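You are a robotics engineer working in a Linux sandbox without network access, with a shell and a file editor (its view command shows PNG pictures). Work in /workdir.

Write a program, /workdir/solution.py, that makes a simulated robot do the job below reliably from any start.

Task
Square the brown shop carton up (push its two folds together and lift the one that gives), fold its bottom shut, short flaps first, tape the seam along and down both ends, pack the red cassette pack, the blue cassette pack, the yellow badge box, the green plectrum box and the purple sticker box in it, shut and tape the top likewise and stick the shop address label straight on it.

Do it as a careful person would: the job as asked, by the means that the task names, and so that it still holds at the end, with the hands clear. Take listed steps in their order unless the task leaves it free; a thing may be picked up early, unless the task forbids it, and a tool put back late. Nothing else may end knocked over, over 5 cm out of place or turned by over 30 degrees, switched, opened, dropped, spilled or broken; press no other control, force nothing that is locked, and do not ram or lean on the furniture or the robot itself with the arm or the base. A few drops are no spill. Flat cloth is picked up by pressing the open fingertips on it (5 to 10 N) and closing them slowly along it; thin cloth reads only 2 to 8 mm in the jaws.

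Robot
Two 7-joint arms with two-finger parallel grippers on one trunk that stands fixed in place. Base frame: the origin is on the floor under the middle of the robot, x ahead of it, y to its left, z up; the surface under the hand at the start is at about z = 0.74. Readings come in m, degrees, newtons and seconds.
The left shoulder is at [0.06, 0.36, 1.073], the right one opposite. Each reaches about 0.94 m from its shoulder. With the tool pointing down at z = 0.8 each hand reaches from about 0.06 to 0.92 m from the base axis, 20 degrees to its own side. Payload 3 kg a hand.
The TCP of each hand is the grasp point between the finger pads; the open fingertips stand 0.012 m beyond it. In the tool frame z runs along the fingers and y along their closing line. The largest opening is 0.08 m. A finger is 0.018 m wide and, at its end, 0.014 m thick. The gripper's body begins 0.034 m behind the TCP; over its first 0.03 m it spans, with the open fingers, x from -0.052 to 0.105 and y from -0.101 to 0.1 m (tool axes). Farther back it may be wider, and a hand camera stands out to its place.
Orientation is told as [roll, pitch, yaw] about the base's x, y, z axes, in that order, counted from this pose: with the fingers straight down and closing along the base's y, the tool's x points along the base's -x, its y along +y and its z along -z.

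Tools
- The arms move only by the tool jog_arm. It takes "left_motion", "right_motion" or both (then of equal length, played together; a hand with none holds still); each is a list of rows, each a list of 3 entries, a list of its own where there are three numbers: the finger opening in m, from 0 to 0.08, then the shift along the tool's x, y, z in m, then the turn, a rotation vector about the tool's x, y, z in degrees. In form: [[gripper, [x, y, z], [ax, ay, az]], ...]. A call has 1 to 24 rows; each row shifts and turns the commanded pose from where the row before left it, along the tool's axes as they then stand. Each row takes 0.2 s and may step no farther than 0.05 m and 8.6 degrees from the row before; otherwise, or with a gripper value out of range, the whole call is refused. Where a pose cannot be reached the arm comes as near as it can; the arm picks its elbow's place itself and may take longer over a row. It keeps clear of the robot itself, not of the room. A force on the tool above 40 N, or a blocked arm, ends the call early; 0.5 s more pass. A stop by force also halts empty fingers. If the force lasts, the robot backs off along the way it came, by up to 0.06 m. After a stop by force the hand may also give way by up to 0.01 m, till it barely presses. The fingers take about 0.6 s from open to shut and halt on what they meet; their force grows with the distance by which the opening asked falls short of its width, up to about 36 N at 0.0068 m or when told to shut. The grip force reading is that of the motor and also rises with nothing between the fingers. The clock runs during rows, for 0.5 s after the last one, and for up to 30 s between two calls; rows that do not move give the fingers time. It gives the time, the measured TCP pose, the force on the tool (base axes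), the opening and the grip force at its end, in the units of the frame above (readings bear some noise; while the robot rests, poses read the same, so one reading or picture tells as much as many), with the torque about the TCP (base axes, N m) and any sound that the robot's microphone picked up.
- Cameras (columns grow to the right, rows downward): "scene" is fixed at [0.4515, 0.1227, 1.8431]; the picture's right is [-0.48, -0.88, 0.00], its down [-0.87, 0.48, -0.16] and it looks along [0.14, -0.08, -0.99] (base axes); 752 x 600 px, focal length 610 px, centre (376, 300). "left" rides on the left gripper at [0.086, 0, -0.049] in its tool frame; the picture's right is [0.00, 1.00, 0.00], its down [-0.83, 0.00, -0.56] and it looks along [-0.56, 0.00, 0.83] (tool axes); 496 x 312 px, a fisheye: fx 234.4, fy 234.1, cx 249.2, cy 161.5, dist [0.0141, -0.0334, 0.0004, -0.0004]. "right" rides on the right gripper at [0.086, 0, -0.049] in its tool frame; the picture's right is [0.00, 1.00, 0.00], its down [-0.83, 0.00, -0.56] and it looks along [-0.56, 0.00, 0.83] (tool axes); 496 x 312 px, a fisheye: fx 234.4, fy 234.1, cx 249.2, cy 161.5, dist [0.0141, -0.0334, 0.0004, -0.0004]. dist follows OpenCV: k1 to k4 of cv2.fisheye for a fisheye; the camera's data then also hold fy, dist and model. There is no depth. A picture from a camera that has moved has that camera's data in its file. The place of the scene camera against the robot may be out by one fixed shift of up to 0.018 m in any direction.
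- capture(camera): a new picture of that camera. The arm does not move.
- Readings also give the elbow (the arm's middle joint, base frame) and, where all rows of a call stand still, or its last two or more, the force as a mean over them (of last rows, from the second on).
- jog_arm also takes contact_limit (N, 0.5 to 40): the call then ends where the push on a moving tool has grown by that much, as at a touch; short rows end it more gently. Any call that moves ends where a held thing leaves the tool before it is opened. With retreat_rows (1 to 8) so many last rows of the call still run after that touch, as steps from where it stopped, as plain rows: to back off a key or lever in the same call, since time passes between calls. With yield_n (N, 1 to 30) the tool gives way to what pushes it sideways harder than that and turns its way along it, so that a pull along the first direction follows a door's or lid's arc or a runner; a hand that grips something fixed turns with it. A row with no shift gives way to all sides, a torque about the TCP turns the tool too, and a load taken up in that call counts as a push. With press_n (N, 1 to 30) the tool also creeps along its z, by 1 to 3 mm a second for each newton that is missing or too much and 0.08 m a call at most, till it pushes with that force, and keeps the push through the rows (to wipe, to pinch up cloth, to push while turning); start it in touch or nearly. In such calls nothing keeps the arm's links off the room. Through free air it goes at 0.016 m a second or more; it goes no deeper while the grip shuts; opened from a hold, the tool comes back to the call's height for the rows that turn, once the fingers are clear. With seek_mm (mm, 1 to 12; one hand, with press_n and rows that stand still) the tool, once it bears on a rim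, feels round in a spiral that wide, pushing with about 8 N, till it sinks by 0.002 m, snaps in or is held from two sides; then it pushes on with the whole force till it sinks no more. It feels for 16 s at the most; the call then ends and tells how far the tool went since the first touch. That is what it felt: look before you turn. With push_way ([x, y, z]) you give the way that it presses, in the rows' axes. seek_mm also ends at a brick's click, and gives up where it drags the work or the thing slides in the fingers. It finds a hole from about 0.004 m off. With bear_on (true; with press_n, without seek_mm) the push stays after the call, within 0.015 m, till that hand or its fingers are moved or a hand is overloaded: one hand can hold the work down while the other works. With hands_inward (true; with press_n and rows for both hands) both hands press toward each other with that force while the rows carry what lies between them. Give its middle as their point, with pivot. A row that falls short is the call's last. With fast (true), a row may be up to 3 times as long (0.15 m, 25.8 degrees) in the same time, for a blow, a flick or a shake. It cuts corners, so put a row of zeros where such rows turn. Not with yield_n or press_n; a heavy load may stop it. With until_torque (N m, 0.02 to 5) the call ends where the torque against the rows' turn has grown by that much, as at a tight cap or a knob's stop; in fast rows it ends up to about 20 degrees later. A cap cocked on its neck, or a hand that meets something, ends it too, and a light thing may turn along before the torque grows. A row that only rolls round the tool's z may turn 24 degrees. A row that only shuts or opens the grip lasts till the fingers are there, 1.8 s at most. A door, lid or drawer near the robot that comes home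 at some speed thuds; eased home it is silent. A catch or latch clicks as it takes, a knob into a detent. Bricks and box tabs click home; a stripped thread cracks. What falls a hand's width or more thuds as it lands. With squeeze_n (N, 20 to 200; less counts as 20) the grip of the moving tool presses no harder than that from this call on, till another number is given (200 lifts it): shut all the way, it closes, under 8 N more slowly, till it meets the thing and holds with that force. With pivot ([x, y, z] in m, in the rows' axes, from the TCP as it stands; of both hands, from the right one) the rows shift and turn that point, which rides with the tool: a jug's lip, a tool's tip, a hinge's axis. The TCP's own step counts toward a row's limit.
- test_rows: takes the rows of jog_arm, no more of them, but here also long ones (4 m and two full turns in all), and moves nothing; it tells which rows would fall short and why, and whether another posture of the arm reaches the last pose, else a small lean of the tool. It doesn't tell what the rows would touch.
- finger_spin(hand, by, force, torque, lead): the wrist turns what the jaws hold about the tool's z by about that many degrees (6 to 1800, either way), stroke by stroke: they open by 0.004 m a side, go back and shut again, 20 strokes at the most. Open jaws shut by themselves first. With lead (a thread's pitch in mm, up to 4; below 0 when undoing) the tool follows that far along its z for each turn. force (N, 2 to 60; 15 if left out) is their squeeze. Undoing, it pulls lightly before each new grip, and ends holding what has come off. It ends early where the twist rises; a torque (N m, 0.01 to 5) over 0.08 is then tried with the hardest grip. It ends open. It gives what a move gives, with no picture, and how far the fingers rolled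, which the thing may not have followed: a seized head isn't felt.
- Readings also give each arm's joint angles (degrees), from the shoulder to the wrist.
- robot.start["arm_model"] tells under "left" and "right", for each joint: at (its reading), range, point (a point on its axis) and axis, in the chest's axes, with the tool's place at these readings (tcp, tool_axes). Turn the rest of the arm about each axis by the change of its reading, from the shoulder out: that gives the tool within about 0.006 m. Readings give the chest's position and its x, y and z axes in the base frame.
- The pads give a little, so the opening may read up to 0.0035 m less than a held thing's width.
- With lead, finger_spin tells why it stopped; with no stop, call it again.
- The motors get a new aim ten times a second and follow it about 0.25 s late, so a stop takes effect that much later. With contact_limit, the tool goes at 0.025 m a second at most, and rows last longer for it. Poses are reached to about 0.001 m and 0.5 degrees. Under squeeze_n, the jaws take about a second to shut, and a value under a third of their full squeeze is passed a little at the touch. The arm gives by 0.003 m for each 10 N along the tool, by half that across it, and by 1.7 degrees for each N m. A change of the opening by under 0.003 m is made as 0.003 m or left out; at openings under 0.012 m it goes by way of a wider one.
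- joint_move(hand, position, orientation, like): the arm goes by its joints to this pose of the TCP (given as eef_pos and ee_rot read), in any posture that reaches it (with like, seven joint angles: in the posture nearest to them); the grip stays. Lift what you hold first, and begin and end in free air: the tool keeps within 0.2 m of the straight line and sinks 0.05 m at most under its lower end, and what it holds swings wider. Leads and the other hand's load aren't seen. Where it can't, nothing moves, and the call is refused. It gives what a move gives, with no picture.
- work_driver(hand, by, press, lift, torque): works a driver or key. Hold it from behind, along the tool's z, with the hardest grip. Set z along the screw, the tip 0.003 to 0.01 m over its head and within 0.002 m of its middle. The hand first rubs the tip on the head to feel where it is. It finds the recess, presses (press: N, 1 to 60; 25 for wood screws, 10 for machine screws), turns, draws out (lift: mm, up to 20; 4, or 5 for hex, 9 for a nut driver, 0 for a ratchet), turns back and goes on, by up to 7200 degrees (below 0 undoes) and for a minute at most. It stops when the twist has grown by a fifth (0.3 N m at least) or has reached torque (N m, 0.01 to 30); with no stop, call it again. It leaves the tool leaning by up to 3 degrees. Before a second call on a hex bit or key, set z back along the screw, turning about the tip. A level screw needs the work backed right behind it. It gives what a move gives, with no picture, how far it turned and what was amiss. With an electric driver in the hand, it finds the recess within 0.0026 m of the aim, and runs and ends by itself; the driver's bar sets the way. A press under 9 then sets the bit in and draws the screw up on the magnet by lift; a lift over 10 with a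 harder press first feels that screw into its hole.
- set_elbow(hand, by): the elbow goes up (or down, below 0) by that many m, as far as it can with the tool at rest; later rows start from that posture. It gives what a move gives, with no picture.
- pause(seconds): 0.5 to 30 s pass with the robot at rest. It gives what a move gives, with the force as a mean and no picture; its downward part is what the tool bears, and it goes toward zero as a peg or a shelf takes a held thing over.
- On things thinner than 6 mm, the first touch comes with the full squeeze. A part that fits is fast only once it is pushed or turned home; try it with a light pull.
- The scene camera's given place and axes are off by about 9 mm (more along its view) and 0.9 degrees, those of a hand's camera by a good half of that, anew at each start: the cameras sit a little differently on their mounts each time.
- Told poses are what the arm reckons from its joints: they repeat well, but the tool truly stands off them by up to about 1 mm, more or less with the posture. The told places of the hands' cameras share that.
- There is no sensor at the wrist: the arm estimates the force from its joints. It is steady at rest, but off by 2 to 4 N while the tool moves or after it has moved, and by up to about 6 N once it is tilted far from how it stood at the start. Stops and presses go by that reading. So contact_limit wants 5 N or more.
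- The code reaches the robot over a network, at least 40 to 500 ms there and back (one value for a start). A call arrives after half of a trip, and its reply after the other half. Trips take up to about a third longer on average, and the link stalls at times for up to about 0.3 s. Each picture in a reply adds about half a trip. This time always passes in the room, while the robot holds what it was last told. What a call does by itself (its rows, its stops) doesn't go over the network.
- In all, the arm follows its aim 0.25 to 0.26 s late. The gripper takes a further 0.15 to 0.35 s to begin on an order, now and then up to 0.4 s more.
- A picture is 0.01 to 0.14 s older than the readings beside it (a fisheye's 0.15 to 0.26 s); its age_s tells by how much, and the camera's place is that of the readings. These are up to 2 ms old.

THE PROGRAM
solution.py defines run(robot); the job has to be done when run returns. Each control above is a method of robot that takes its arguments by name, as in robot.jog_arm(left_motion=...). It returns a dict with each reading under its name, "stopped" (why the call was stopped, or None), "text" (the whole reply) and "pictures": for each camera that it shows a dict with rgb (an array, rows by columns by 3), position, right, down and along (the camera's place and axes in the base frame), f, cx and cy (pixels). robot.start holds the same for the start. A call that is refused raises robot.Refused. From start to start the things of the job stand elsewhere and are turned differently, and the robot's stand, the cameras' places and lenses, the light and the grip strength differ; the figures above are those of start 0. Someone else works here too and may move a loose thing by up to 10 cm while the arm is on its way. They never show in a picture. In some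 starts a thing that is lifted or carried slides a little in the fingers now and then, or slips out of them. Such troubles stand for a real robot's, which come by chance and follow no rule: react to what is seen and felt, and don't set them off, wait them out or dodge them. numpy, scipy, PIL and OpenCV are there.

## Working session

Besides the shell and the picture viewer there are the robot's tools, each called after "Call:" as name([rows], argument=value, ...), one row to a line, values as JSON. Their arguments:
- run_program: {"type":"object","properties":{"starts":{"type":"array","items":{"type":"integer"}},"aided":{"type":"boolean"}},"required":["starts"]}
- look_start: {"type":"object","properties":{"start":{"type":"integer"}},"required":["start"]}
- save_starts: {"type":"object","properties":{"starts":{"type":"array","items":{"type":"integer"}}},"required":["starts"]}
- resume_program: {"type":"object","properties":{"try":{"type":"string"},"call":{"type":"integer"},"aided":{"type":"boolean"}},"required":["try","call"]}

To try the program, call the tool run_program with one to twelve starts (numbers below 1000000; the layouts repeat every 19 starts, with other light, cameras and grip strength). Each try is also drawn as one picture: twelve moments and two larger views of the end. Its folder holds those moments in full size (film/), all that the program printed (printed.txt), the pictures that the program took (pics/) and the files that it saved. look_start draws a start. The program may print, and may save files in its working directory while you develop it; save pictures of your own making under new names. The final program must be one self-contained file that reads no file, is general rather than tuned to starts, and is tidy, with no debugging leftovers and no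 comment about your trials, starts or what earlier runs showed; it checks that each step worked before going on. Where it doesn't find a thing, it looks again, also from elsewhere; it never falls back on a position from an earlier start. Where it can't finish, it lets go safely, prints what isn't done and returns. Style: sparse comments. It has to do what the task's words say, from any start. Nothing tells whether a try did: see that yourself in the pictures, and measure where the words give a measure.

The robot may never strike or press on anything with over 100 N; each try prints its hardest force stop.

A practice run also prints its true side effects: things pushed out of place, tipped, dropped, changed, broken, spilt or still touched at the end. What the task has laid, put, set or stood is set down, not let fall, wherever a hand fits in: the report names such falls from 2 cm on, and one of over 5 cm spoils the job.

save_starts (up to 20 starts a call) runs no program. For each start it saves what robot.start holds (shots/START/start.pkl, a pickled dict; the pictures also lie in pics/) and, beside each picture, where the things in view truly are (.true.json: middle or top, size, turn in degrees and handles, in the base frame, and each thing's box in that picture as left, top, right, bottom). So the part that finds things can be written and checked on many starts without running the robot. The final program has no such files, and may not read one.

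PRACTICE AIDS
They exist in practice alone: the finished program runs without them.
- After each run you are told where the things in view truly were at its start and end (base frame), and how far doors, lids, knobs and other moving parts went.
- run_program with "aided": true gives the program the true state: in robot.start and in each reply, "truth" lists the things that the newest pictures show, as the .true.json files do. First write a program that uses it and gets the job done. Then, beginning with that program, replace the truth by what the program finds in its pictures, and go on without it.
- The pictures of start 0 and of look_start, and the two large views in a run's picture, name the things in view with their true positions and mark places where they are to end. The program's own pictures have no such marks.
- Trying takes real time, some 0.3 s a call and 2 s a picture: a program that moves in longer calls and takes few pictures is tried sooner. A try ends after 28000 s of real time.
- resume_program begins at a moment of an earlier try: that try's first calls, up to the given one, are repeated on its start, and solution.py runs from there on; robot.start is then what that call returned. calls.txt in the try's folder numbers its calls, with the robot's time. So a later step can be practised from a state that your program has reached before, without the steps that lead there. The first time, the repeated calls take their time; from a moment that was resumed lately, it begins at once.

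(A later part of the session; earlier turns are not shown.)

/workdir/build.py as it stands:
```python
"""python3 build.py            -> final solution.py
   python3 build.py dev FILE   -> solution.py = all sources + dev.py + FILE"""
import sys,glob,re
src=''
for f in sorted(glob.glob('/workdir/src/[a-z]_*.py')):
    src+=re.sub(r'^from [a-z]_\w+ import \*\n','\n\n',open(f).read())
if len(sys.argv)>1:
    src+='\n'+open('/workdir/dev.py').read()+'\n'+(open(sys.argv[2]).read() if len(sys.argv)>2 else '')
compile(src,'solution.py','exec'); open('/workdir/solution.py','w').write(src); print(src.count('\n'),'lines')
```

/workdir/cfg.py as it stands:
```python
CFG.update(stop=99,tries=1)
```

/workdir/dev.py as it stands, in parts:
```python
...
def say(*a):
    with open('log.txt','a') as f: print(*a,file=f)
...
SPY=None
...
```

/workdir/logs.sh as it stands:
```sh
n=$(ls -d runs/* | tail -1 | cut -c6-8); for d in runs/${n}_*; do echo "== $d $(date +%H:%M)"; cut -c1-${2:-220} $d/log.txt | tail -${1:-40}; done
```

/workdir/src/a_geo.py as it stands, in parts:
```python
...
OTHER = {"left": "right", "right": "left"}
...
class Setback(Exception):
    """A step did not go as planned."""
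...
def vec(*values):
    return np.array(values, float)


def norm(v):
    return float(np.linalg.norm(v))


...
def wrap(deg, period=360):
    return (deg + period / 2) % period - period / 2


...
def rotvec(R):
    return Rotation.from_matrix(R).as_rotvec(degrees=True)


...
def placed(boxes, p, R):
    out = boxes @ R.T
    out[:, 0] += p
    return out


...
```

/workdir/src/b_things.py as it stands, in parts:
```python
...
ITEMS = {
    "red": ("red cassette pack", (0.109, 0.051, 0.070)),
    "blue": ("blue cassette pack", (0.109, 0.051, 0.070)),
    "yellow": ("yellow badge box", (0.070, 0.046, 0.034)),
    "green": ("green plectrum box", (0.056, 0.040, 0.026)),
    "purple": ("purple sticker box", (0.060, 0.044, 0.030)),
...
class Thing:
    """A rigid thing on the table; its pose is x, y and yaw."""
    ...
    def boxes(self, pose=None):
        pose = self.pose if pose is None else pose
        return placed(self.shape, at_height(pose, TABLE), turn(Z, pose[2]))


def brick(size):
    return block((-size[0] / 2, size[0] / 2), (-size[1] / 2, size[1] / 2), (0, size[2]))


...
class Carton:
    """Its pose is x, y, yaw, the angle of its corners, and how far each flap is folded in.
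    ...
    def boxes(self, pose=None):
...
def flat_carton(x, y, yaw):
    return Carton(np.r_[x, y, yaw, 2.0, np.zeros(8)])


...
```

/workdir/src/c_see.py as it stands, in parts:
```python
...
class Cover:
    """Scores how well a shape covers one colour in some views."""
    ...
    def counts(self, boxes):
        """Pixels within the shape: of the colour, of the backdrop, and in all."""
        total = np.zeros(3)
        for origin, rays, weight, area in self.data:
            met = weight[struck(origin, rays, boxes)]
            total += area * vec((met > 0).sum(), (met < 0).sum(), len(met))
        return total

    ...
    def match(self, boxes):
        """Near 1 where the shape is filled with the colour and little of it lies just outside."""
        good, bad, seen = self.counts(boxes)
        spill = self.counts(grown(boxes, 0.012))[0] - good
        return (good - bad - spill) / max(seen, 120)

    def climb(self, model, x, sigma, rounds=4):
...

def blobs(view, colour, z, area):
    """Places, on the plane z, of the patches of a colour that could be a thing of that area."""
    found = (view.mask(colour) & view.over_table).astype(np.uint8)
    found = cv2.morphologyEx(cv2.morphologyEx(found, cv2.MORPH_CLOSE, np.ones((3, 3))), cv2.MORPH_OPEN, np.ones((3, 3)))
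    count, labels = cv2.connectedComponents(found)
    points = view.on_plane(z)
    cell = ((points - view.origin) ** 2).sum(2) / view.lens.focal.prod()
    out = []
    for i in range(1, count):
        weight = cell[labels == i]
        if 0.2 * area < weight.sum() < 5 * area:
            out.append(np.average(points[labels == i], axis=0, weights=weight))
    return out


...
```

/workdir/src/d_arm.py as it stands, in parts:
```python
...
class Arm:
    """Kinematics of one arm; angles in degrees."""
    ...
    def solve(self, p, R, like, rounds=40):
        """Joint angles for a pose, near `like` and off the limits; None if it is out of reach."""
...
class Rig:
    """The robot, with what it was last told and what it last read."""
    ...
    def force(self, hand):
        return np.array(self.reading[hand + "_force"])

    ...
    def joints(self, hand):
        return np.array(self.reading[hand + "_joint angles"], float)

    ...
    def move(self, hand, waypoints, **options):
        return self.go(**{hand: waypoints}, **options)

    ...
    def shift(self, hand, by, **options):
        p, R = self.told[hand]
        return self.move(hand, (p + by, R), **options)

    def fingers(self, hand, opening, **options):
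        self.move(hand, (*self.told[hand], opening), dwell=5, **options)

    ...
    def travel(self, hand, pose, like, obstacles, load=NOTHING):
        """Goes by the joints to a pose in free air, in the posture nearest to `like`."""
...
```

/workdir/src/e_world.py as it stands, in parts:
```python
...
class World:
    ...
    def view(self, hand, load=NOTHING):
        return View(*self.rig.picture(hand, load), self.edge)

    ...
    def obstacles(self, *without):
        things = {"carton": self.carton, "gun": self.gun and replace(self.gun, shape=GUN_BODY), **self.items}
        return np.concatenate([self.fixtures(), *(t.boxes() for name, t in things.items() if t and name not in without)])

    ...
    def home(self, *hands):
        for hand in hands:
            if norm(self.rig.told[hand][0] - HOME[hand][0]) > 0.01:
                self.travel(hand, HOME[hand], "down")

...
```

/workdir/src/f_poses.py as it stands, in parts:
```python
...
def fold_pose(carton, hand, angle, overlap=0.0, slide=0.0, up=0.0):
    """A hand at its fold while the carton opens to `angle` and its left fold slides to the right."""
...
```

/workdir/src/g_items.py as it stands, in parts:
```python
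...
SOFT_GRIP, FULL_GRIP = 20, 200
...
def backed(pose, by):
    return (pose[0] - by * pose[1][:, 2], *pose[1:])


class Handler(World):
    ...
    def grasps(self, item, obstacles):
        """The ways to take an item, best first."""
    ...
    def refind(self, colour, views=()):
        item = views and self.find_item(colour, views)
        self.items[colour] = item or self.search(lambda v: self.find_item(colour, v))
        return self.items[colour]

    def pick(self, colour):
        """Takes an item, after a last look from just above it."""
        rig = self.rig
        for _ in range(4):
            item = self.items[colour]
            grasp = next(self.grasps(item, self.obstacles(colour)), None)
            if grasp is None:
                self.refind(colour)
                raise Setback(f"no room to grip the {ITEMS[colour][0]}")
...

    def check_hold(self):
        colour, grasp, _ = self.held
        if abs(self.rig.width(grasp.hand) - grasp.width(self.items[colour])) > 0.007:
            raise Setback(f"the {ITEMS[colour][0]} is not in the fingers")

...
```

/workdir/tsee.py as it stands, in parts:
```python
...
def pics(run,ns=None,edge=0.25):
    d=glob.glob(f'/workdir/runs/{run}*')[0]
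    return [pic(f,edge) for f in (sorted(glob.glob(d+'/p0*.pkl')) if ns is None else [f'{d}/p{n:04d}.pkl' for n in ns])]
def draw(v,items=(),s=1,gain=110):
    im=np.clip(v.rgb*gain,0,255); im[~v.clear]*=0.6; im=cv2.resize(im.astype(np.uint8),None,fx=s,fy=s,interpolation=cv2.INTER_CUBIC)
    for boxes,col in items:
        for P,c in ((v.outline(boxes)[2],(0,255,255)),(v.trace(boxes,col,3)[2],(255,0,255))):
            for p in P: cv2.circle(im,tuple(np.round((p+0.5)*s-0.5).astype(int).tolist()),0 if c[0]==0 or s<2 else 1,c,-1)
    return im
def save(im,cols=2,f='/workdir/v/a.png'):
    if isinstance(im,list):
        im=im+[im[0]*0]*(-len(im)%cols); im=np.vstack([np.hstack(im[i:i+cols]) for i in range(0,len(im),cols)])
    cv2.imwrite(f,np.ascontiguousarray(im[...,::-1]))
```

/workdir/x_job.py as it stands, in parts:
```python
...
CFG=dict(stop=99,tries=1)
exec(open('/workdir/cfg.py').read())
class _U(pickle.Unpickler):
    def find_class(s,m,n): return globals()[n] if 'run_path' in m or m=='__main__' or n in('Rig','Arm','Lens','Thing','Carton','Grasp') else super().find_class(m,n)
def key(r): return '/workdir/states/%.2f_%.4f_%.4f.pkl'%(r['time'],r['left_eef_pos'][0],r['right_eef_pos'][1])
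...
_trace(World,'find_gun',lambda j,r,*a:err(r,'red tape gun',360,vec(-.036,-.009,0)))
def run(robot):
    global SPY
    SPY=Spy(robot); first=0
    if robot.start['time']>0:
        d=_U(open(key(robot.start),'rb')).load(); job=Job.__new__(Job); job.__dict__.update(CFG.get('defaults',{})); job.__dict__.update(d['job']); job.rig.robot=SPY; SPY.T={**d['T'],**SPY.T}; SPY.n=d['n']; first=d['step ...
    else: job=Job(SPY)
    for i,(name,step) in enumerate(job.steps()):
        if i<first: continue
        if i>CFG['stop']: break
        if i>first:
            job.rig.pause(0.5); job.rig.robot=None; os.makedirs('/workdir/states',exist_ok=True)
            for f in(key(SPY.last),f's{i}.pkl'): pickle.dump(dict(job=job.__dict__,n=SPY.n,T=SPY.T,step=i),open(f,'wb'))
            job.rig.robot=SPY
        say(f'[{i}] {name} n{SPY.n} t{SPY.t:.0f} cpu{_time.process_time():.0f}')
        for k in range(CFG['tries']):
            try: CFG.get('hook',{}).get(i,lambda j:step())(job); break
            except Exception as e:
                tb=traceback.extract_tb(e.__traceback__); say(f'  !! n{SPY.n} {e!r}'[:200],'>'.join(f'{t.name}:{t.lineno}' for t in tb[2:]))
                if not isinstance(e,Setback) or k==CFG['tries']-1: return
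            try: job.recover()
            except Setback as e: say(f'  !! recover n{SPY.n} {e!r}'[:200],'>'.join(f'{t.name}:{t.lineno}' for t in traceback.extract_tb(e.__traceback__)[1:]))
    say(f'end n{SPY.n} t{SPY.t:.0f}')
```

Call:
run_program(starts=[4,0], aided=true)

```text
start 4: the program crashed; ended at 20 s after 16 calls; force stops 0; side effects: none; picture: runs/080_start4/film.png
truly, at the start (base frame, m): brown shop carton middle [0.47, -0.081, 0.742], turned -88.0 degrees; red cassette pack middle [0.516, 0.155, 0.775], turned -113.0 degrees; brown shop carton inside top [0.428, -0.083, 0.823], turned -88.0 degrees; blue cassette pack middle [0.498, 0.314, 0.775], turned 127.0 degrees; yellow badge box middle [0.755, -0.036, 0.757], turned -106.0 degrees; green plectrum box middle [0.762, 0.224, 0.753], turned 164.0 degrees; purple sticker box middle [0.728, -0.178, 0.755], turned -155.0 degrees; shop address label middle [0.645, 0.118, 0.815], turned -90.0 degrees; brown shop carton back top flap middle [0.563, -0.239, 0.751], turned to 0.0 degrees (shut 90.0, open 0.0); brown shop carton right top flap middle [0.56, -0.269, 0.745], turned to -0.0 degrees (shut 90.0, open 0.0); brown shop carton back wall middle [0.474, -0.241, 0.751], turned to 178.0 degrees (shut 90.0, open 0.0); label feeder middle [0.671, 0.118, 0.777], turned -90.0 degrees; brown shop carton right wall middle [0.475, -0.272, 0.745], turned to 2.0 degrees (shut 90.0, open 0.0); brown shop carton front top flap middle [0.559, -0.079, 0.742], turned to 0.0 degrees (shut 90.0, open 0.0); brown shop carton left top flap middle [0.554, -0.049, 0.748], turned to 0.0 degrees (shut 90.0, open 0.0); red tape gun middle [0.636, -0.452, 0.769], turned 12.0 degrees
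truly, at the end (base frame, m): red cassette pack middle [0.516, 0.155, 0.775], turned -113.0 degrees; brown shop carton inside top [0.428, -0.083, 0.823], turned -88.0 degrees; blue cassette pack middle [0.498, 0.314, 0.775], turned 127.0 degrees; yellow badge box middle [0.755, -0.036, 0.757], turned -106.0 degrees; green plectrum box middle [0.762, 0.224, 0.753], turned 164.0 degrees; purple sticker box middle [0.728, -0.178, 0.755], turned -155.0 degrees; shop address label middle [0.645, 0.118, 0.815], turned -90.0 degrees; label feeder middle [0.671, 0.118, 0.777], turned -90.0 degrees; brown shop carton right bottom flap middle [0.39, -0.274, 0.745], turned to -0.0 degrees (shut 90.0, open 0.0); brown shop carton back bottom flap middle [0.385, -0.244, 0.751], turned to 0.0 degrees (shut 90.0, open 0.0); brown shop carton right wall middle [0.475, -0.272, 0.745], turned to 2.0 degrees (shut 90.0, open 0.0); brown shop carton back wall middle [0.474, -0.241, 0.751], turned to 178.0 degrees (shut 90.0, open 0.0); brown shop carton left wall middle [0.469, -0.051, 0.748], turned to 2.0 degrees (shut 90.0, open 0.0); brown shop carton left top flap middle [0.554, -0.049, 0.748], turned to 0.0 degrees (shut 90.0, open 0.0); brown shop carton left bottom flap middle [0.384, -0.054, 0.748], turned to 0.0 degrees (shut 90.0, open 0.0); brown shop carton right top flap middle [0.56, -0.269, 0.745], turned to -0.0 degrees (shut 90.0, open 0.0)
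truly, parts that move: brown shop carton back top flap turns from 90 (shut) to 0 (open) degrees: 0 at the start, 0 to 0 on the way, 0 at the end; brown shop carton right top flap turns from 90 (shut) to 0 (open) degrees: -0 at the start, -0 to -0 on the way, -0 at the end; brown shop carton back wall turns from 90 (shut) to 0 (open) degrees: 178 at the start, 178 to 178 on the way, 178 at the end; brown shop carton right wall turns from 90 (shut) to 0 (open) degrees: 2 at the start, 2 to 2 on the way, 2 at the end; brown shop carton front top flap turns from 90 (shut) to 0 (open) degrees: 0 at the start, 0 to 0 on the way, 0 at the end; brown shop carton left top flap turns from 90 (shut) to 0 (open) degrees: 0 at the start, 0 to 0 on the way, 0 at the end; brown shop carton back bottom flap turns from 90 (shut) to 0 (open) degrees: 0 at the start, 0 to 0 on the way, 0 at the end; brown shop carton right bottom flap turns from 90 (shut) to 0 (open) degrees: -0 at the start, -0 to -0 on the way, -0 at the end
Traceback (most recent call last):
  File "solution.py", line 2011, in run
    for f in(key(SPY.last),f's{i}.pkl'): pickle.dump(dict(job=job.__dict__,n=SPY.n,T=SPY.T,step=i),open(f,'wb'))
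                                         ~~~~~~~~~~~^^^^^^^^^^^^^^^^^^^^^^^^^^^^^^^^^^^^^^^^^^^^^^^^^^^^^^^^^^^^
_pickle.PicklingError: Can't pickle <class '<run_path>.Rig'>: import of module '<run_path>' failed

start 0: the program crashed; ended at 15 s after 10 calls; force stops 0; side effects: none; picture: runs/080_start0/film.png
truly, at the start (base frame, m): brown shop carton middle [0.499, -0.032, 0.742], turned -88.0 degrees; red cassette pack middle [0.398, 0.144, 0.775], turned -45.0 degrees; brown shop carton inside top [0.457, -0.034, 0.823], turned -88.0 degrees; blue cassette pack middle [0.475, 0.343, 0.775], turned -153.0 degrees; yellow badge box middle [0.514, 0.213, 0.757], turned 144.0 degrees; green plectrum box middle [0.733, 0.286, 0.753], turned -67.0 degrees; purple sticker box middle [0.772, 0.025, 0.755], turned -160.0 degrees; shop address label middle [0.761, 0.152, 0.815], turned -95.0 degrees; brown shop carton back top flap middle [0.594, -0.188, 0.751], turned to 0.0 degrees (shut 90.0, open 0.0); brown shop carton back wall middle [0.506, -0.192, 0.751], turned to 178.0 degrees (shut 90.0, open 0.0); brown shop carton front top flap middle [0.588, -0.029, 0.742], turned to 0.0 degrees (shut 90.0, open 0.0); brown shop carton left top flap middle [0.583, 0.001, 0.748], turned to 0.0 degrees (shut 90.0, open 0.0); brown shop carton left wall middle [0.498, -0.002, 0.748], turned to 2.0 degrees (shut 90.0, open 0.0); brown shop carton back bottom flap middle [0.417, -0.196, 0.751], turned to 0.0 degrees (shut 90.0, open 0.0); brown shop carton front bottom flap middle [0.41, -0.036, 0.742], turned to 0.0 degrees (shut 90.0, open 0.0); brown shop carton left bottom flap middle [0.413, -0.006, 0.748], turned to 0.0 degrees (shut 90.0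, open 0.0)
truly, at the end (base frame, m): red cassette pack middle [0.398, 0.144, 0.775], turned -45.0 degrees; brown shop carton inside top [0.457, -0.034, 0.823], turned -88.0 degrees; blue cassette pack middle [0.475, 0.343, 0.775], turned -153.0 degrees; yellow badge box middle [0.514, 0.213, 0.757], turned 144.0 degrees; green plectrum box middle [0.733, 0.286, 0.753], turned -67.0 degrees; purple sticker box middle [0.772, 0.025, 0.755], turned -160.0 degrees; shop address label middle [0.761, 0.152, 0.815], turned -95.0 degrees; brown shop carton left wall middle [0.498, -0.002, 0.748], turned to 2.0 degrees (shut 90.0, open 0.0); red tape gun middle [0.537, -0.371, 0.769], turned 11.0 degrees; brown shop carton back wall middle [0.506, -0.192, 0.751], turned to 178.0 degrees (shut 90.0, open 0.0); brown shop carton left top flap middle [0.583, 0.001, 0.748], turned to 0.0 degrees (shut 90.0, open 0.0); brown shop carton back bottom flap middle [0.417, -0.196, 0.751], turned to 0.0 degrees (shut 90.0, open 0.0); brown shop carton left bottom flap middle [0.413, -0.006, 0.748], turned to 0.0 degrees (shut 90.0, open 0.0); brown shop carton back top flap middle [0.594, -0.188, 0.751], turned to 0.0 degrees (shut 90.0, open 0.0); brown shop carton front top flap middle [0.588, -0.029, 0.742], turned to 0.0 degrees (shut 90.0, open 0.0); brown shop carton front bottom flap middle [0.41, -0.036, 0.742], turned to 0.0 degrees (shut 90.0, open 0.0)
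truly, parts that move: brown shop carton back top flap turns from 90 (shut) to 0 (open) degrees: 0 at the start, 0 to 0 on the way, 0 at the end; brown shop carton back wall turns from 90 (shut) to 0 (open) degrees: 178 at the start, 178 to 178 on the way, 178 at the end; brown shop carton front top flap turns from 90 (shut) to 0 (open) degrees: 0 at the start, 0 to 0 on the way, 0 at the end; brown shop carton left top flap turns from 90 (shut) to 0 (open) degrees: 0 at the start, 0 to 0 on the way, 0 at the end; brown shop carton left wall turns from 90 (shut) to 0 (open) degrees: 2 at the start, 2 to 2 on the way, 2 at the end; brown shop carton back bottom flap turns from 90 (shut) to 0 (open) degrees: 0 at the start, 0 to 0 on the way, 0 at the end; brown shop carton front bottom flap turns from 90 (shut) to 0 (open) degrees: 0 at the start, 0 to 0 on the way, 0 at the end; brown shop carton left bottom flap turns from 90 (shut) to 0 (open) degrees: 0 at the start, 0 to 0 on the way, 0 at the end
Traceback (most recent call last):
  File "solution.py", line 2011, in run
    for f in(key(SPY.last),f's{i}.pkl'): pickle.dump(dict(job=job.__dict__,n=SPY.n,T=SPY.T,step=i),open(f,'wb'))
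                                         ~~~~~~~~~~~^^^^^^^^^^^^^^^^^^^^^^^^^^^^^^^^^^^^^^^^^^^^^^^^^^^^^^^^^^^^
_pickle.PicklingError: Can't pickle <class '<run_path>.Rig'>: import of module '<run_path>' failed
```

```bash
cd /workdir; ./logs.sh 40
```

```text
== runs/080_start0 02:53
[0] find the things n0 t0 cpu0
  find_gun n9 red:-0,4,0
== runs/080_start4 02:53
[0] find the things n0 t0 cpu0
  find_gun n9 red:1,7,2?
```

```bash
cd /workdir; python3 - <<'E'
s=open('x_job.py').read()
a=s.index('class _U'); b=s.index('def key')
s=s[:a]+'''import types
_m=sys.modules['sol']=types.ModuleType('sol')
for _c in (Rig,Arm,Lens,Thing,Carton,Grasp): _c.__module__='sol'; setattr(_m,_c.__name__,_c)
_U=pickle.Unpickler
'''+s[b:]
open('x_job.py','w').write(s)
s=open('tsee.py').read().replace("m=='__main__'","m in('__main__','sol')"); open('tsee.py','w').write(s)
E
python3 build.py dev x_job.py
```

```text
2023 lines
```

Call:
run_program(starts=[4], aided=true)

```text
start 4: the program ran to its end; ended at 28 s after 19 calls; force stops 0; side effects: shop tapes red is still touched; picture: runs/081_start4/film.png
truly, at the start (base frame, m): brown shop carton middle [0.47, -0.081, 0.742], turned -88.0 degrees; red cassette pack middle [0.516, 0.155, 0.775], turned -113.0 degrees; brown shop carton inside top [0.428, -0.083, 0.823], turned -88.0 degrees; blue cassette pack middle [0.498, 0.314, 0.775], turned 127.0 degrees; yellow badge box middle [0.755, -0.036, 0.757], turned -106.0 degrees; green plectrum box middle [0.762, 0.224, 0.753], turned 164.0 degrees; purple sticker box middle [0.728, -0.178, 0.755], turned -155.0 degrees; shop address label middle [0.645, 0.118, 0.815], turned -90.0 degrees; brown shop carton back top flap middle [0.563, -0.239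, 0.751], turned to 0.0 degrees (shut 90.0, open 0.0); brown shop carton right top flap middle [0.56, -0.269, 0.745], turned to -0.0 degrees (shut 90.0, open 0.0); brown shop carton back wall middle [0.474, -0.241, 0.751], turned to 178.0 degrees (shut 90.0, open 0.0); label feeder middle [0.671, 0.118, 0.777], turned -90.0 degrees; brown shop carton right wall middle [0.475, -0.272, 0.745], turned to 2.0 degrees (shut 90.0, open 0.0); brown shop carton front top flap middle [0.559, -0.079, 0.742], turned to 0.0 degrees (shut 90.0, open 0.0); brown shop carton left top flap middle [0.554, -0.049, 0.748], turned to 0.0 degrees (shut 90.0, open 0.0); red tape gun middle [0.636, -0.452, 0.769], turned 12.0 degrees
truly, at the end (base frame, m): brown shop carton middle [0.47, -0.081, 0.742], turned -88.0 degrees; red cassette pack middle [0.465, 0.17, 0.775], turned -115.0 degrees; brown shop carton inside top [0.428, -0.083, 0.823], turned -88.0 degrees; blue cassette pack middle [0.498, 0.314, 0.775], turned 127.0 degrees; yellow badge box middle [0.755, -0.036, 0.757], turned -106.0 degrees; green plectrum box middle [0.762, 0.224, 0.753], turned 164.0 degrees; purple sticker box middle [0.728, -0.178, 0.755], turned -155.0 degrees; shop address label middle [0.645, 0.118, 0.815], turned -90.0 degrees; label feeder middle [0.671, 0.118, 0.777], turned -90.0 degrees; brown shop carton left top flap middle [0.554, -0.049, 0.748], turned to 0.0 degrees (shut 90.0, open 0.0); brown shop carton left wall middle [0.469, -0.051, 0.748], turned to 2.0 degrees (shut 90.0, open 0.0); brown shop carton front top flap middle [0.559, -0.079, 0.742], turned to 0.0 degrees (shut 90.0, open 0.0); brown shop carton left bottom flap middle [0.384, -0.054, 0.748], turned to 0.0 degrees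 (shut 90.0, open 0.0); brown shop carton front bottom flap middle [0.381, -0.084, 0.742], turned to 0.0 degrees (shut 90.0, open 0.0); brown shop carton right bottom flap middle [0.39, -0.274, 0.745], turned to -0.0 degrees (shut 90.0, open 0.0); brown shop carton back top flap middle [0.563, -0.239, 0.751], turned to 0.0 degrees (shut 90.0, open 0.0)
truly, parts that move: brown shop carton back top flap turns from 90 (shut) to 0 (open) degrees: 0 at the start, 0 to 0 on the way, 0 at the end; brown shop carton right top flap turns from 90 (shut) to 0 (open) degrees: -0 at the start, -0 to -0 on the way, -0 at the end; brown shop carton back wall turns from 90 (shut) to 0 (open) degrees: 178 at the start, 178 to 178 on the way, 178 at the end; brown shop carton right wall turns from 90 (shut) to 0 (open) degrees: 2 at the start, 2 to 2 on the way, 2 at the end; brown shop carton front top flap turns from 90 (shut) to 0 (open) degrees: 0 at the start, 0 to 0 on the way, 0 at the end; brown shop carton left top flap turns from 90 (shut) to 0 (open) degrees: 0 at the start, 0 to 0 on the way, 0 at the end; brown shop carton back bottom flap turns from 90 (shut) to 0 (open) degrees: 0 at the start, 0 to 0 on the way, 0 at the end; brown shop carton right bottom flap turns from 90 (shut) to 0 (open) degrees: -0 at the start, -0 to -0 on the way, -0 at the end
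```

```bash
cd /workdir; ./logs.sh 40
```

```text
== runs/081_start4 02:54
[0] find the things n0 t0 cpu0
  find_gun n9 red:1,8,1?
[1] square the carton up n10 t11 cpu2
  plan n10 [  0.455  -0.08  -90.   ] slide 0.143 edge 0.320 wall 0.62
  refind['red'] n17 red:1,2,0 [ 0.517  0.157 67.068]
   STOP 19 stopped in row 4 (left hand): the force on the tool changed by as much as was asked; the commanded pose now lies on the 
  !! n19 Setback('the fingers met something on their way down') square:1523>drag:1447>clear_room:1430>park:1310>g:1993>pick:1253
```

```bash
cd /workdir; tail -12 runs/081_start4/calls.txt | cut -c1-200; python3 - <<'E'
from tsee import *
vs=pics('081',[17],0.32); v=vs[0]
save([draw(v,[(Thing(brick(ITEMS['red'][1]),vec(.517,.157,67)).boxes(),'red')])],1)
E
```

```text
8 8.0 s capture
9 8.2 s capture
10 11.2 s pause
11 13.6 s joint_move
12 15.3 s joint_move
13 17.6 s jog_arm
14 19.5 s joint_move
15 21.5 s joint_move
16 23.4 s joint_move
17 23.5 s capture
18 25.3 s jog_arm
19 27.5 s jog_arm
```

View /workdir/v/a.png

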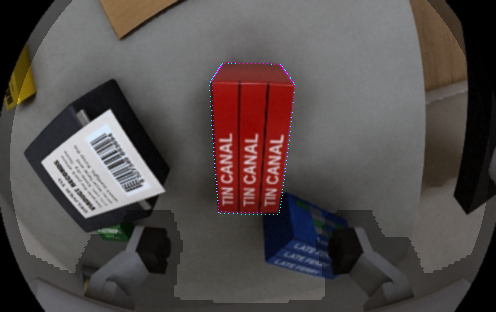

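```bash
cd /workdir; cat > ed.py <<'E'
def sub(f,a,b,n=1):
    f=f if '.' in f else __import__('glob').glob(f'/workdir/src/{f}_*.py')[0]
    s=open(f).read(); assert a in s,(f,a); open(f,'w').write(s.replace(a,b,n))
def between(f,a,b,new):
    f=f if '.' in f else __import__('glob').glob(f'/workdir/src/{f}_*.py')[0]
    s=open(f).read(); i=s.index(a); j=s.index(b,i+1) if b else len(s); open(f,'w').write(s[:i]+new+s[j:])
E
python3 - <<'E'
from ed import *
sub('c','''def blobs(''','''def drift(view, boxes, colour, steps):
    """How far a shape is from where the view shows it, along the given steps; inf if it is not there."""
    def model(x):
        return placed(boxes, x @ steps, np.eye(3))

    cover = Cover([view], boxes, colour, 0.04)
    x, _ = cover.climb(model, np.zeros(len(steps)), np.ones(len(steps)))
    return norm(x @ steps) if cover.match(model(x)) > 0.35 else np.inf


def blobs(''')
between('g','    def pick(self','    def check_hold','''    def reach_for(self, colour, grasp):
        """Goes down around an item, looking on the way; tells whether it is between the fingers."""
        rig, hand, item = self.rig, grasp.hand, self.items[colour]
        self.home(OTHER[hand])
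        self.travel(hand, (*backed(grasp.pose(item), 0.09)[:2], 0.08), "down")
        seen = self.refind(colour, [self.view(hand)])
        seen.pose[2] = item.pose[2] + wrap(seen.pose[2] - item.pose[2], 180)
        if norm((seen.pose - item.pose) / (0.008, 0.008, 8)) > 1 or not np.allclose(seen.size, item.size):
            return False
        pose = grasp.pose(seen)
        rig.move(hand, backed(pose, 0.05), step=0.014, dwell=2)
        met = rig.move(hand, pose, step=0.01, contact_limit=10)
        if not met and drift(self.view(hand), seen.boxes(), colour, 0.02 * np.array([X, Y])) < 0.008:
            return True
        rig.move(hand, backed(pose, 0.09), step=0.012, dwell=2)
        self.refind(colour, [self.view(hand)])
        return False

    def pick(self, colour):
        rig = self.rig
        for _ in range(5):
            grasp = next(self.grasps(self.items[colour], self.obstacles(colour)), None)
            if grasp is None:
                self.refind(colour)
            elif self.reach_for(colour, grasp):
                break
        else:
            raise Setback(f"the fingers do not get around the {ITEMS[colour][0]}")
        hand, (p, R) = grasp.hand, rig.told[grasp.hand]
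        rig.fingers(hand, 0.0, squeeze_n=SOFT_GRIP)
        self.held = colour, grasp, placed(self.items[colour].boxes(), -R.T @ p, R.T)
        self.check_hold()
        rig.shift(hand, 0.015 * Z, step=0.005, dwell=2)
        self.check_hold()
        rig.shift(hand, 0.065 * Z, step=0.015)
        self.check_hold()
        return grasp

''')
sub('x_job.py','def run(robot):','''_dr=drift
def drift(v,b,c,st):
    r=_dr(v,b,c,st); say(f'  drift n{SPY.n} {c} {r:.4f} m{Cover([v],b,c,0.04).match(b):.2f}'); return r
def run(robot):''')
E
python3 build.py dev x_job.py
```

```text
2043 lines
```

Call:
resume_program(try="081_start4", call=10, aided=true)

```text
start 4: the program ran to its end; ended at 144 s after 76 calls; force stops 0; side effects: shop carton back is still touched; picture: runs/082_start4/film.png
truly, at the start (base frame, m): brown shop carton middle [0.47, -0.081, 0.742], turned -88.0 degrees; red cassette pack middle [0.516, 0.155, 0.775], turned -113.0 degrees; brown shop carton inside top [0.428, -0.083, 0.823], turned -88.0 degrees; blue cassette pack middle [0.498, 0.314, 0.775], turned 127.0 degrees; yellow badge box middle [0.755, -0.036, 0.757], turned -106.0 degrees; green plectrum box middle [0.762, 0.224, 0.753], turned 164.0 degrees; purple sticker box middle [0.728, -0.178, 0.755], turned -155.0 degrees; shop address label middle [0.645, 0.118, 0.815], turned -90.0 degrees; brown shop carton back top flap middle [0.563, -0.239, 0.751], turned to 0.0 degrees (shut 90.0, open 0.0); brown shop carton right top flap middle [0.56, -0.269, 0.745], turned to -0.0 degrees (shut 90.0, open 0.0); brown shop carton back wall middle [0.474, -0.241, 0.751], turned to 178.0 degrees (shut 90.0, open 0.0); label feeder middle [0.671, 0.118, 0.777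], turned -90.0 degrees; brown shop carton right wall middle [0.475, -0.272, 0.745], turned to 2.0 degrees (shut 90.0, open 0.0); brown shop carton front top flap middle [0.559, -0.079, 0.742], turned to 0.0 degrees (shut 90.0, open 0.0); brown shop carton left top flap middle [0.554, -0.049, 0.748], turned to 0.0 degrees (shut 90.0, open 0.0); red tape gun middle [0.636, -0.452, 0.769], turned 12.0 degrees
truly, at the end (base frame, m): brown shop carton middle [0.427, -0.08, 0.742], turned -90.0 degrees; red cassette pack middle [0.648, 0.29, 0.775], turned 180.0 degrees; brown shop carton inside top [0.385, -0.08, 0.823], turned -90.0 degrees; blue cassette pack middle [0.498, 0.314, 0.775], turned 127.0 degrees; yellow badge box middle [0.755, -0.036, 0.757], turned -106.0 degrees; green plectrum box middle [0.769, 0.31, 0.753], turned 180.0 degrees; purple sticker box middle [0.728, -0.178, 0.755], turned -155.0 degrees; shop address label middle [0.645, 0.118, 0.815], turned -90.0 degrees; brown shop carton right wall middle [0.427, -0.146, 0.811], turned to 124.5 degrees (shut 90.0, open 0.0); brown shop carton back wall middle [0.428, 0.011, 0.877], turned to 55.5 degrees (shut 90.0, open 0.0); brown shop carton left wall middle [0.428, 0.077, 0.809], turned to 124.5 degrees (shut 90.0, open 0.0); brown shop carton right top flap middle [0.512, -0.146, 0.81], turned to -0.0 degrees (shut 90.0, open 0.0); brown shop carton right bottom flap middle [0.342, -0.146, 0.81], turned to -0.0 degrees (shut 90.0, open 0.0); brown shop carton back top flap middle [0.517, 0.011, 0.877], turned to 0.1 degrees (shut 90.0, open 0.0); brown shop carton back bottom flap middle [0.339, 0.011, 0.877], turned to 0.1 degrees (shut 90.0, open 0.0); brown shop carton left top flap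 middle [0.513, 0.077, 0.809], turned to 0.0 degrees (shut 90.0, open 0.0)
truly, parts that move: brown shop carton back top flap turns from 90 (shut) to 0 (open) degrees: 0 at the start, 0 to 0.1 on the way, 0.1 at the end; brown shop carton right top flap turns from 90 (shut) to 0 (open) degrees: -0 at the start, -0 to -0 on the way, -0 at the end; brown shop carton back wall turns from 90 (shut) to 0 (open) degrees: 178 at the start, 55.5 to 178 on the way, 55.5 at the end; brown shop carton right wall turns from 90 (shut) to 0 (open) degrees: 2 at the start, 2 to 124.5 on the way, 124.5 at the end; brown shop carton front top flap turns from 90 (shut) to 0 (open) degrees: 0 at the start, 0 to 0 on the way, 0 at the end; brown shop carton left top flap turns from 90 (shut) to 0 (open) degrees: 0 at the start, 0 to 0 on the way, 0 at the end; brown shop carton back bottom flap turns from 90 (shut) to 0 (open) degrees: 0 at the start, 0 to 0.1 on the way, 0.1 at the end; brown shop carton right bottom flap turns from 90 (shut) to 0 (open) degrees: -0 at the start, -0 to -0 on the way, -0 at the end
```

```bash
cd /workdir; ./logs.sh 40
```

```text
== runs/082_start4 02:59
[1] square the carton up n10 t11 cpu0
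  plan n10 [  0.455  -0.08  -90.   ] slide 0.143 edge 0.320 wall 0.62
  refind['red'] n17 red:2,2,-0 [ 0.518  0.157 66.866]
   STOP 19 stopped in row 4 (left hand): the force on the tool changed by as much as was asked; the commanded pose now lies on the 
  refind['red'] n21 red:2,1,0 [ 0.467  0.171 65.097]
  refind['red'] n24 red:1,2,0 [ 0.466  0.172 65.249]
  drift n27 red 0.0013 m0.92
  pick['red'] n30 left 180 0 0 0.29 w0.0509
  refind['red'] n40 red:2,2,-1 [ 0.65   0.292 -0.895]
  refind['green'] n45 green:0,0,1 [  0.762   0.224 164.906]
  drift n48 green 0.0000 m0.75
  pick['green'] n51 left 180 0 -9 0.29 w0.0390
   STOP 54 stopped in row 5 (left hand): the force on the tool changed by as much as was asked; the commanded pose now lies on the 
  refind['green'] n58 green:-0,0,0 [0.769 0.31  0.112]
  fit n67 m0.98 r1 0.470 -0.080 -88.5 w2 0 0 0 0 0 0 0 0 | err 1,-1,-77,0.1 2 b 0 -0 0 0? t 0 -0 0 0?
  fit n79 m0.88 r1 0.428 0.062 -90.2 w2 0 0 0 0 0 0 0 0 | err 1,-0,-77,-0.0 2 b 0 -0 0 0? t 0 0 0? 0?
  feel_table n81 {'left': -0.0, 'right': 0.0002}
  !! n86 Setback('the right hand fell short') square:1541>open_up:1511>bend_corners:1531>move:790>go:782
```

```bash
cd /workdir; python3 - <<'E'
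from ed import *
sub('x_job.py','def run(robot):','''_as=Rig.astray
def _as2(s,h):
    r=_as(s,h)
    if r and not SPY.last.get('stopped'): say(f'  astray n{SPY.n} {h} d{(s.pose(h)[0]-s.told[h][0])*1e3} rot{norm(rotvec(s.pose(h)[1].T@s.told[h][1])):.1f} F{s.force(h)} q{s.joints(h).round()}',[l[:150] for l in SPY.last['text'].splitlines() if 'short' in l or 'reach' in l])
    return r
Rig.astray=_as2
def run(robot):''')
E
python3 - <<'E'
from tsee import *
st=pickle.load(open('/workdir/shots/4/start.pkl','rb')); a=Arm(st,'right'); print(a.low,a.high)
for cx,cy in ((.428,-.08),(.41,-.14),(.41,.02),(.5,-.08)):
    c=flat_carton(cx,cy,-90); q=None
    for ang in (2,45,84,110,124,134):
        p,R,_=fold_pose(c,'right',ang); q1=a.solve(p,R,'down' if q is None else q); q=q1 if q1 is not None else q
        print(cx,cy,ang,p,None if q1 is None else q.round())
E
```

```text
[-164.  -99. -164.    6. -164.  -33. -209.] [164.  99. 164. 174. 164. 179. 119.]
0.428 -0.08 2 [ 0.428 -0.359  0.754] [  3.  20.  -1. 158.   9.   2. -97.]
0.428 -0.08 45 [ 0.428 -0.311  0.864] [ 76.  -4. -65. 156. -41.  37. -43.]
0.428 -0.08 84 [ 0.428 -0.211  0.913] [ 87.  11. -50. 138. -31.  69. -34.]
0.428 -0.08 110 [ 0.428 -0.14   0.904] [ 88.  20. -44. 129. -21.  72. -36.]
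0.428 -0.08 124 [ 0.428 -0.105  0.886] [ 86.  26. -41. 124. -17.  72. -36.]
0.428 -0.08 134 [ 0.428 -0.083  0.868] [ 85.  31. -38. 120. -14.  72. -36.]
0.41 -0.14 2 [ 0.41  -0.419  0.754] [  -4.   19.   -1.  160.   20.    1. -115.]
0.41 -0.14 45 [ 0.41  -0.371  0.864] [ 118.   16. -110.  164.  -13.   25.  -71.]
0.41 -0.14 84 [ 0.41  -0.271  0.913] [123.  33. -88. 150. -10.  55. -55.]
0.41 -0.14 110 [ 0.41  -0.2    0.904] [117.  31. -76. 141.  -8.  62. -50.]
0.41 -0.14 124 [ 0.41  -0.165  0.886] [111.  33. -67. 136.  -6.  64. -47.]
0.41 -0.14 134 [ 0.41  -0.143  0.868] [106.  35. -61. 132.  -5.  64. -46.]
0.41 0.02 2 [ 0.41  -0.259  0.754] [ 15.  20.   0. 159.  -3.   1. -71.]
0.41 0.02 45 [ 0.41  -0.211  0.864] [ 61.   1. -33. 152. -27.  40. -39.]
0.41 0.02 84 [ 0.41  -0.111  0.913] [ 71.  16. -24. 126. -25.  78. -30.]
0.41 0.02 110 [ 0.41  -0.04   0.904] [ 72.  25. -21. 114. -20.  82. -30.]
0.41 0.02 124 [ 0.41  -0.005  0.886] [ 72.  31. -19. 107. -17.  84. -29.]
0.41 0.02 134 [0.41  0.017 0.868] [ 72.  36. -18. 102. -16.  84. -29.]
0.5 -0.08 2 [ 0.5   -0.359  0.754] [  3.  25.  -2. 146.   5.  10. -94.]
0.5 -0.08 45 [ 0.5   -0.311  0.864] [ 49.   9. -38. 145. -25.  35. -57.]
0.5 -0.08 84 [ 0.5   -0.211  0.913] [ 65.  18. -33. 127. -32.  69. -39.]
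0.5 -0.08 110 [ 0.5   -0.14   0.904] [ 67.  25. -29. 118. -26.  74. -38.]
0.5 -0.08 124 [ 0.5   -0.105  0.886] [ 67.  30. -27. 112. -23.  75. -38.]
0.5 -0.08 134 [ 0.5   -0.083  0.868] [ 67.  34. -25. 109. -21.  75. -37.]
```

View /workdir/runs/082_start4/film.png

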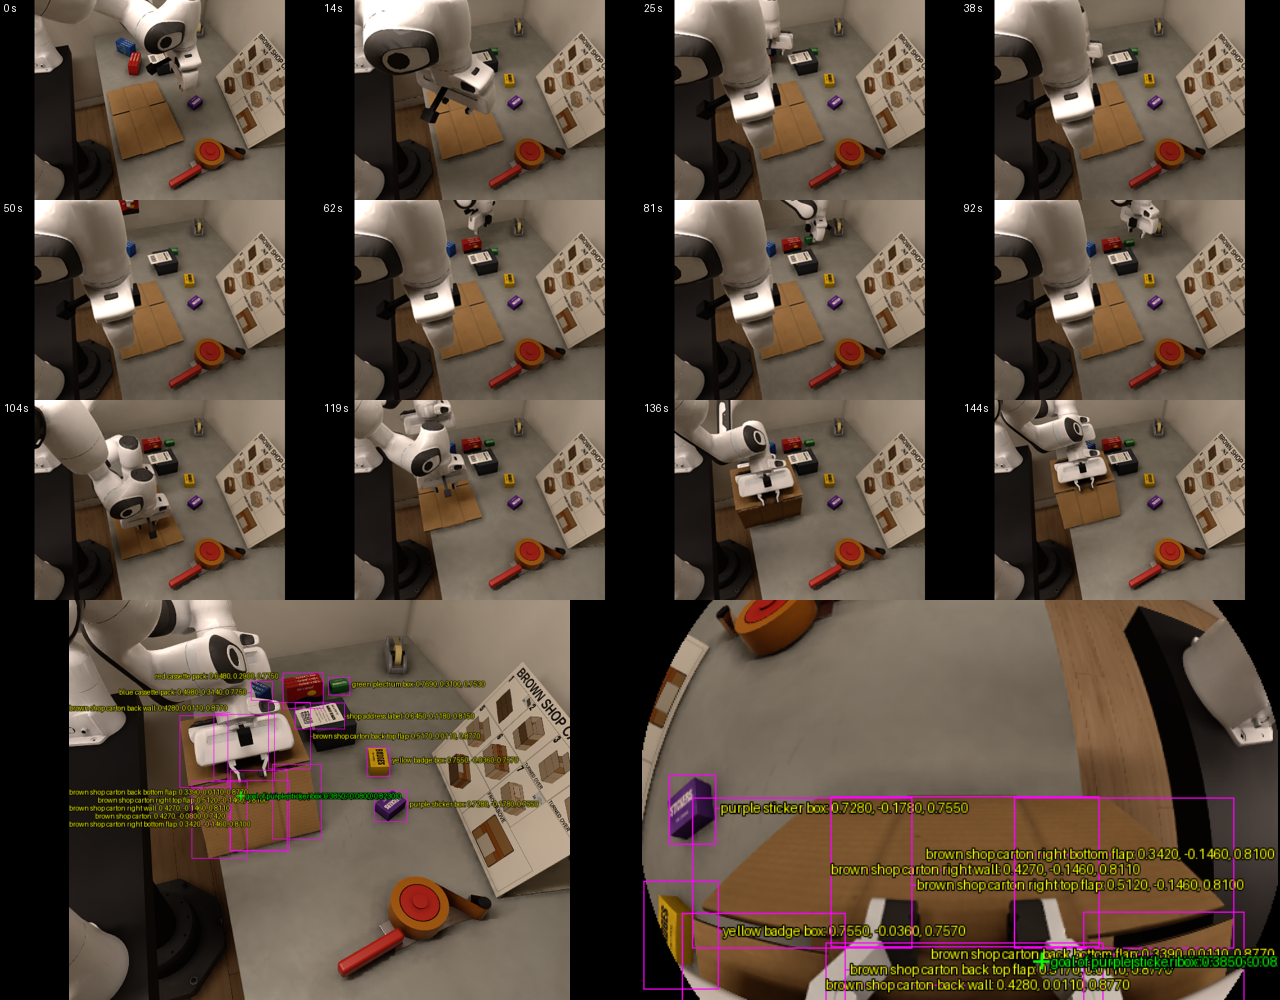

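```bash
cd /workdir; grep -n "" runs/082_start4/calls.txt | tail -3; python3 - <<'E'
from ed import *
sub('x_job.py','''    r=_as(s,h)
''','''    r=_as(s,h)
''')
sub('x_job.py',"    return r\nRig.astray","    return r and not CFG.get('lenient')\nRig.astray")
E
echo "CFG.update(stop=99,tries=1,lenient=1)" > cfg.py; python3 build.py dev x_job.py
```

```text
84:84 136.5 s jog_arm
85:85 139.8 s jog_arm
86:86 144.2 s jog_arm
2049 lines
```

Call:
resume_program(try="081_start4", call=10, aided=true)

```text
start 4: the program ran to its end; ended at 278 s after 143 calls; force stops 0; side effects: none; picture: runs/083_start4/film.png
truly, at the start (base frame, m): brown shop carton middle [0.47, -0.081, 0.742], turned -88.0 degrees; red cassette pack middle [0.516, 0.155, 0.775], turned -113.0 degrees; brown shop carton inside top [0.428, -0.083, 0.823], turned -88.0 degrees; blue cassette pack middle [0.498, 0.314, 0.775], turned 127.0 degrees; yellow badge box middle [0.755, -0.036, 0.757], turned -106.0 degrees; green plectrum box middle [0.762, 0.224, 0.753], turned 164.0 degrees; purple sticker box middle [0.728, -0.178, 0.755], turned -155.0 degrees; shop address label middle [0.645, 0.118, 0.815], turned -90.0 degrees; brown shop carton back top flap middle [0.563, -0.239, 0.751], turned to 0.0 degrees (shut 90.0, open 0.0); brown shop carton right top flap middle [0.56, -0.269, 0.745], turned to -0.0 degrees (shut 90.0, open 0.0); brown shop carton back wall middle [0.474, -0.241, 0.751], turned to 178.0 degrees (shut 90.0, open 0.0); label feeder middle [0.671, 0.118, 0.777], turned -90.0 degrees; brown shop carton right wall middle [0.475, -0.272, 0.745], turned to 2.0 degrees (shut 90.0, open 0.0); brown shop carton front top flap middle [0.559, -0.079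, 0.742], turned to 0.0 degrees (shut 90.0, open 0.0); brown shop carton left top flap middle [0.554, -0.049, 0.748], turned to 0.0 degrees (shut 90.0, open 0.0); red tape gun middle [0.636, -0.452, 0.769], turned 12.0 degrees
truly, at the end (base frame, m): brown shop carton middle [0.386, -0.064, 0.869], turned -85.0 degrees; red cassette pack middle [0.648, 0.29, 0.775], turned -180.0 degrees; brown shop carton inside top [0.467, -0.057, 0.911], turned -85.0 degrees; yellow badge box middle [0.755, -0.036, 0.757], turned -106.0 degrees; green plectrum box middle [0.77, 0.31, 0.753], turned -180.0 degrees; purple sticker box middle [0.728, -0.178, 0.755], turned -155.0 degrees; shop address label middle [0.645, 0.118, 0.815], turned -90.0 degrees; brown shop carton right bottom flap middle [0.474, -0.194, 0.954], turned to 0.5 degrees (shut 90.0, open 0.0); brown shop carton left bottom flap middle [0.457, 0.028, 0.954], turned to 0.0 degrees (shut 90.0, open 0.0); brown shop carton right wall middle [0.474, -0.195, 0.869], turned to 71.2 degrees (shut 90.0, open 0.0); brown shop carton left wall middle [0.457, 0.028, 0.869], turned to 71.2 degrees (shut 90.0, open 0.0); brown shop carton back bottom flap middle [0.545, -0.102, 0.958], turned to 0.1 degrees (shut 90.0, open 0.0); brown shop carton front bottom flap middle [0.386, -0.064, 0.958], turned to 0.2 degrees (shut 90.0, open 0.0); brown shop carton back wall middle [0.545, -0.102, 0.869], turned to 108.8 degrees (shut 90.0, open 0.0); brown shop carton right top flap middle [0.474, -0.195, 0.784], turned to 0.0 degrees (shut 90.0, open 0.0); brown shop carton left top flap middle [0.457, 0.028, 0.784], turned to 0.0 degrees (shut 90.0, open 0.0)
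truly, parts that move: brown shop carton back top flap turns from 90 (shut) to 0 (open) degrees: 0 at the start, 0 to 0.1 on the way, 0.1 at the end; brown shop carton right top flap turns from 90 (shut) to 0 (open) degrees: -0 at the start, -0 to -0 on the way, 0 at the end; brown shop carton back wall turns from 90 (shut) to 0 (open) degrees: 178 at the start, 45 to 178 on the way, 108.8 at the end; brown shop carton right wall turns from 90 (shut) to 0 (open) degrees: 2 at the start, 2 to 135 on the way, 71.2 at the end; brown shop carton front top flap turns from 90 (shut) to 0 (open) degrees: 0 at the start, 0 to 1.3 on the way, 1.2 at the end; brown shop carton left top flap turns from 90 (shut) to 0 (open) degrees: 0 at the start, 0 to 0 on the way, 0 at the end; brown shop carton left wall turns from 90 (shut) to 0 (open) degrees: 2 at the start, 2 to 135 on the way, 71.2 at the end; brown shop carton left bottom flap turns from 90 (shut) to 0 (open) degrees: 0 at the start, 0 to 0 on the way, 0 at the end
```

```bash
cd /workdir; ./logs.sh 400 | tail -n +14
```

```text
  refind['green'] n58 green:-1,-0,0 [0.769 0.31  0.465]
  fit n67 m0.99 r1 0.470 -0.080 -88.5 w2 0 0 0 0 0 0 0 0 | err 1,-0,-77,0.1 2 b 0 -0 0? 0? t 0 -0 0 0?
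  fit n79 m0.88 r1 0.427 0.061 -89.6 w2 0 0 0 0 0 0 0 0 | err 1,-1,-77,-0.2 2 b 0 -0 0 0? t 0 -0 0? 0?
  feel_table n81 {'left': -0.0, 'right': 0.0003}
  astray n86 right d[  0.403 -22.326  19.821] rot0.3 F[-0.1  2.1  3. ] q[ 44.  20.   4. 123. -32.  78. -24.] ['right hand out of reach, approached as far as the arm can: row 19 (row 19: the arm would meet the other arm; 
  astray n88 right d[  0.145 -23.54   19.294] rot0.2 F[-1.2  1.1 -0.5] q[ 37.   3.  -1. 140. -39.  74. -31.] []
  astray n89 right d[  0.362 -23.541  18.894] rot0.1 F[-0.4  2.7 -1.4] q[ 34.  -8.  -3. 144. -42.  78. -38.] []
  astray n93 right d[  0.162 -23.341  18.594] rot0.2 F[-1.1  2.2 -0.9] q[ 34.  -8.  -3. 144. -42.  78. -38.] []
  fit n98 m0.74 r1 0.428 -0.081 -89.9 w72 0 0 0 0 0 0 -1 0 | err 2,-0,-4,0.1 72 b 0 -0 0 0? t 0 -0 0 0?
  fit n111 m0.74 r1 0.428 -0.082 -89.9 w87 1 0 0 0 0 0 -1 0 | err 2,-1,0,0.1 87 b 0 -0 0 0? t 0 -0 0 0?
[2] turn it bottom up n112 t203 cpu3
  fit n123 m0.71 r1 0.429 -0.082 -89.5 w86 1 0 -1 0 1 -1 -1 0 | err 2,-1,0,-0.3 87 b 0 -0 0 0? t 0 -0 0 0?
  fit n133 m0.71 r1 0.432 -0.075 -89.3 w89 0 0 -1 0 0 -1 -1 1 | err 2,-1,1,-0.4 89 b 0 -0 0 0? t 0 -0 0 1?
  fit n143 m0.79 r1 0.459 -0.059 -83.0 w82 0 0 0 -1 0 -1 -1 1 | err 2,-1,0,-0.3 82 b 0 0 0 0? t 0 0 0 1?
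  fit FAILED n153 true [ 0.386 -0.064  0.869] yaw -85.0 w 71 b 0 0 0 0 t 0 0 0? 1?
  !! n153 Setback('the carton does not look as it should') <lambda>:1907>turn_to:1581>flip:1574>see_carton:1494>_fit2:2000>fit_carton:944
```

```bash
cd /workdir; ls runs/083_start4/p0* | tail -12 | xargs -n1 basename | tr '\n' ' '; python3 - <<'E'
from tsee import *
def tc(v,roll):
    T=v.T; return T
vs=pics('083',[110,111,122,123,152,153],0.32)
C=[Carton(np.r_[.428,-.082,-89.9,87,np.zeros(8)],1)]*4+[Carton(np.r_[.4655,-.057,-85,71,np.zeros(8)],2)]*2
save([draw(v,[(c.boxes(),'card')]) for v,c in zip(vs,C)],2)
for v,c in zip(vs,C): cv=Cover([v],c.boxes(),'card',.03); print(cv.counts(c.boxes()),cv.match(c.boxes()))
E
```

```text
p0097.pkl p0098.pkl p0110.pkl p0111.pkl p0122.pkl p0123.pkl p0132.pkl p0133.pkl p0142.pkl p0143.pkl p0152.pkl p0153.pkl [17024.     0. 22432.] 0.7417974322396577
[18016.     0. 24160.] 0.7403973509933774
[24725.    75. 34325.] 0.7035688273852877
[26750.    50. 37500.] 0.6986666666666667
[15475.   200. 29375.] 0.505531914893617
[26450.   550. 32975.] 0.7490523123578469
```

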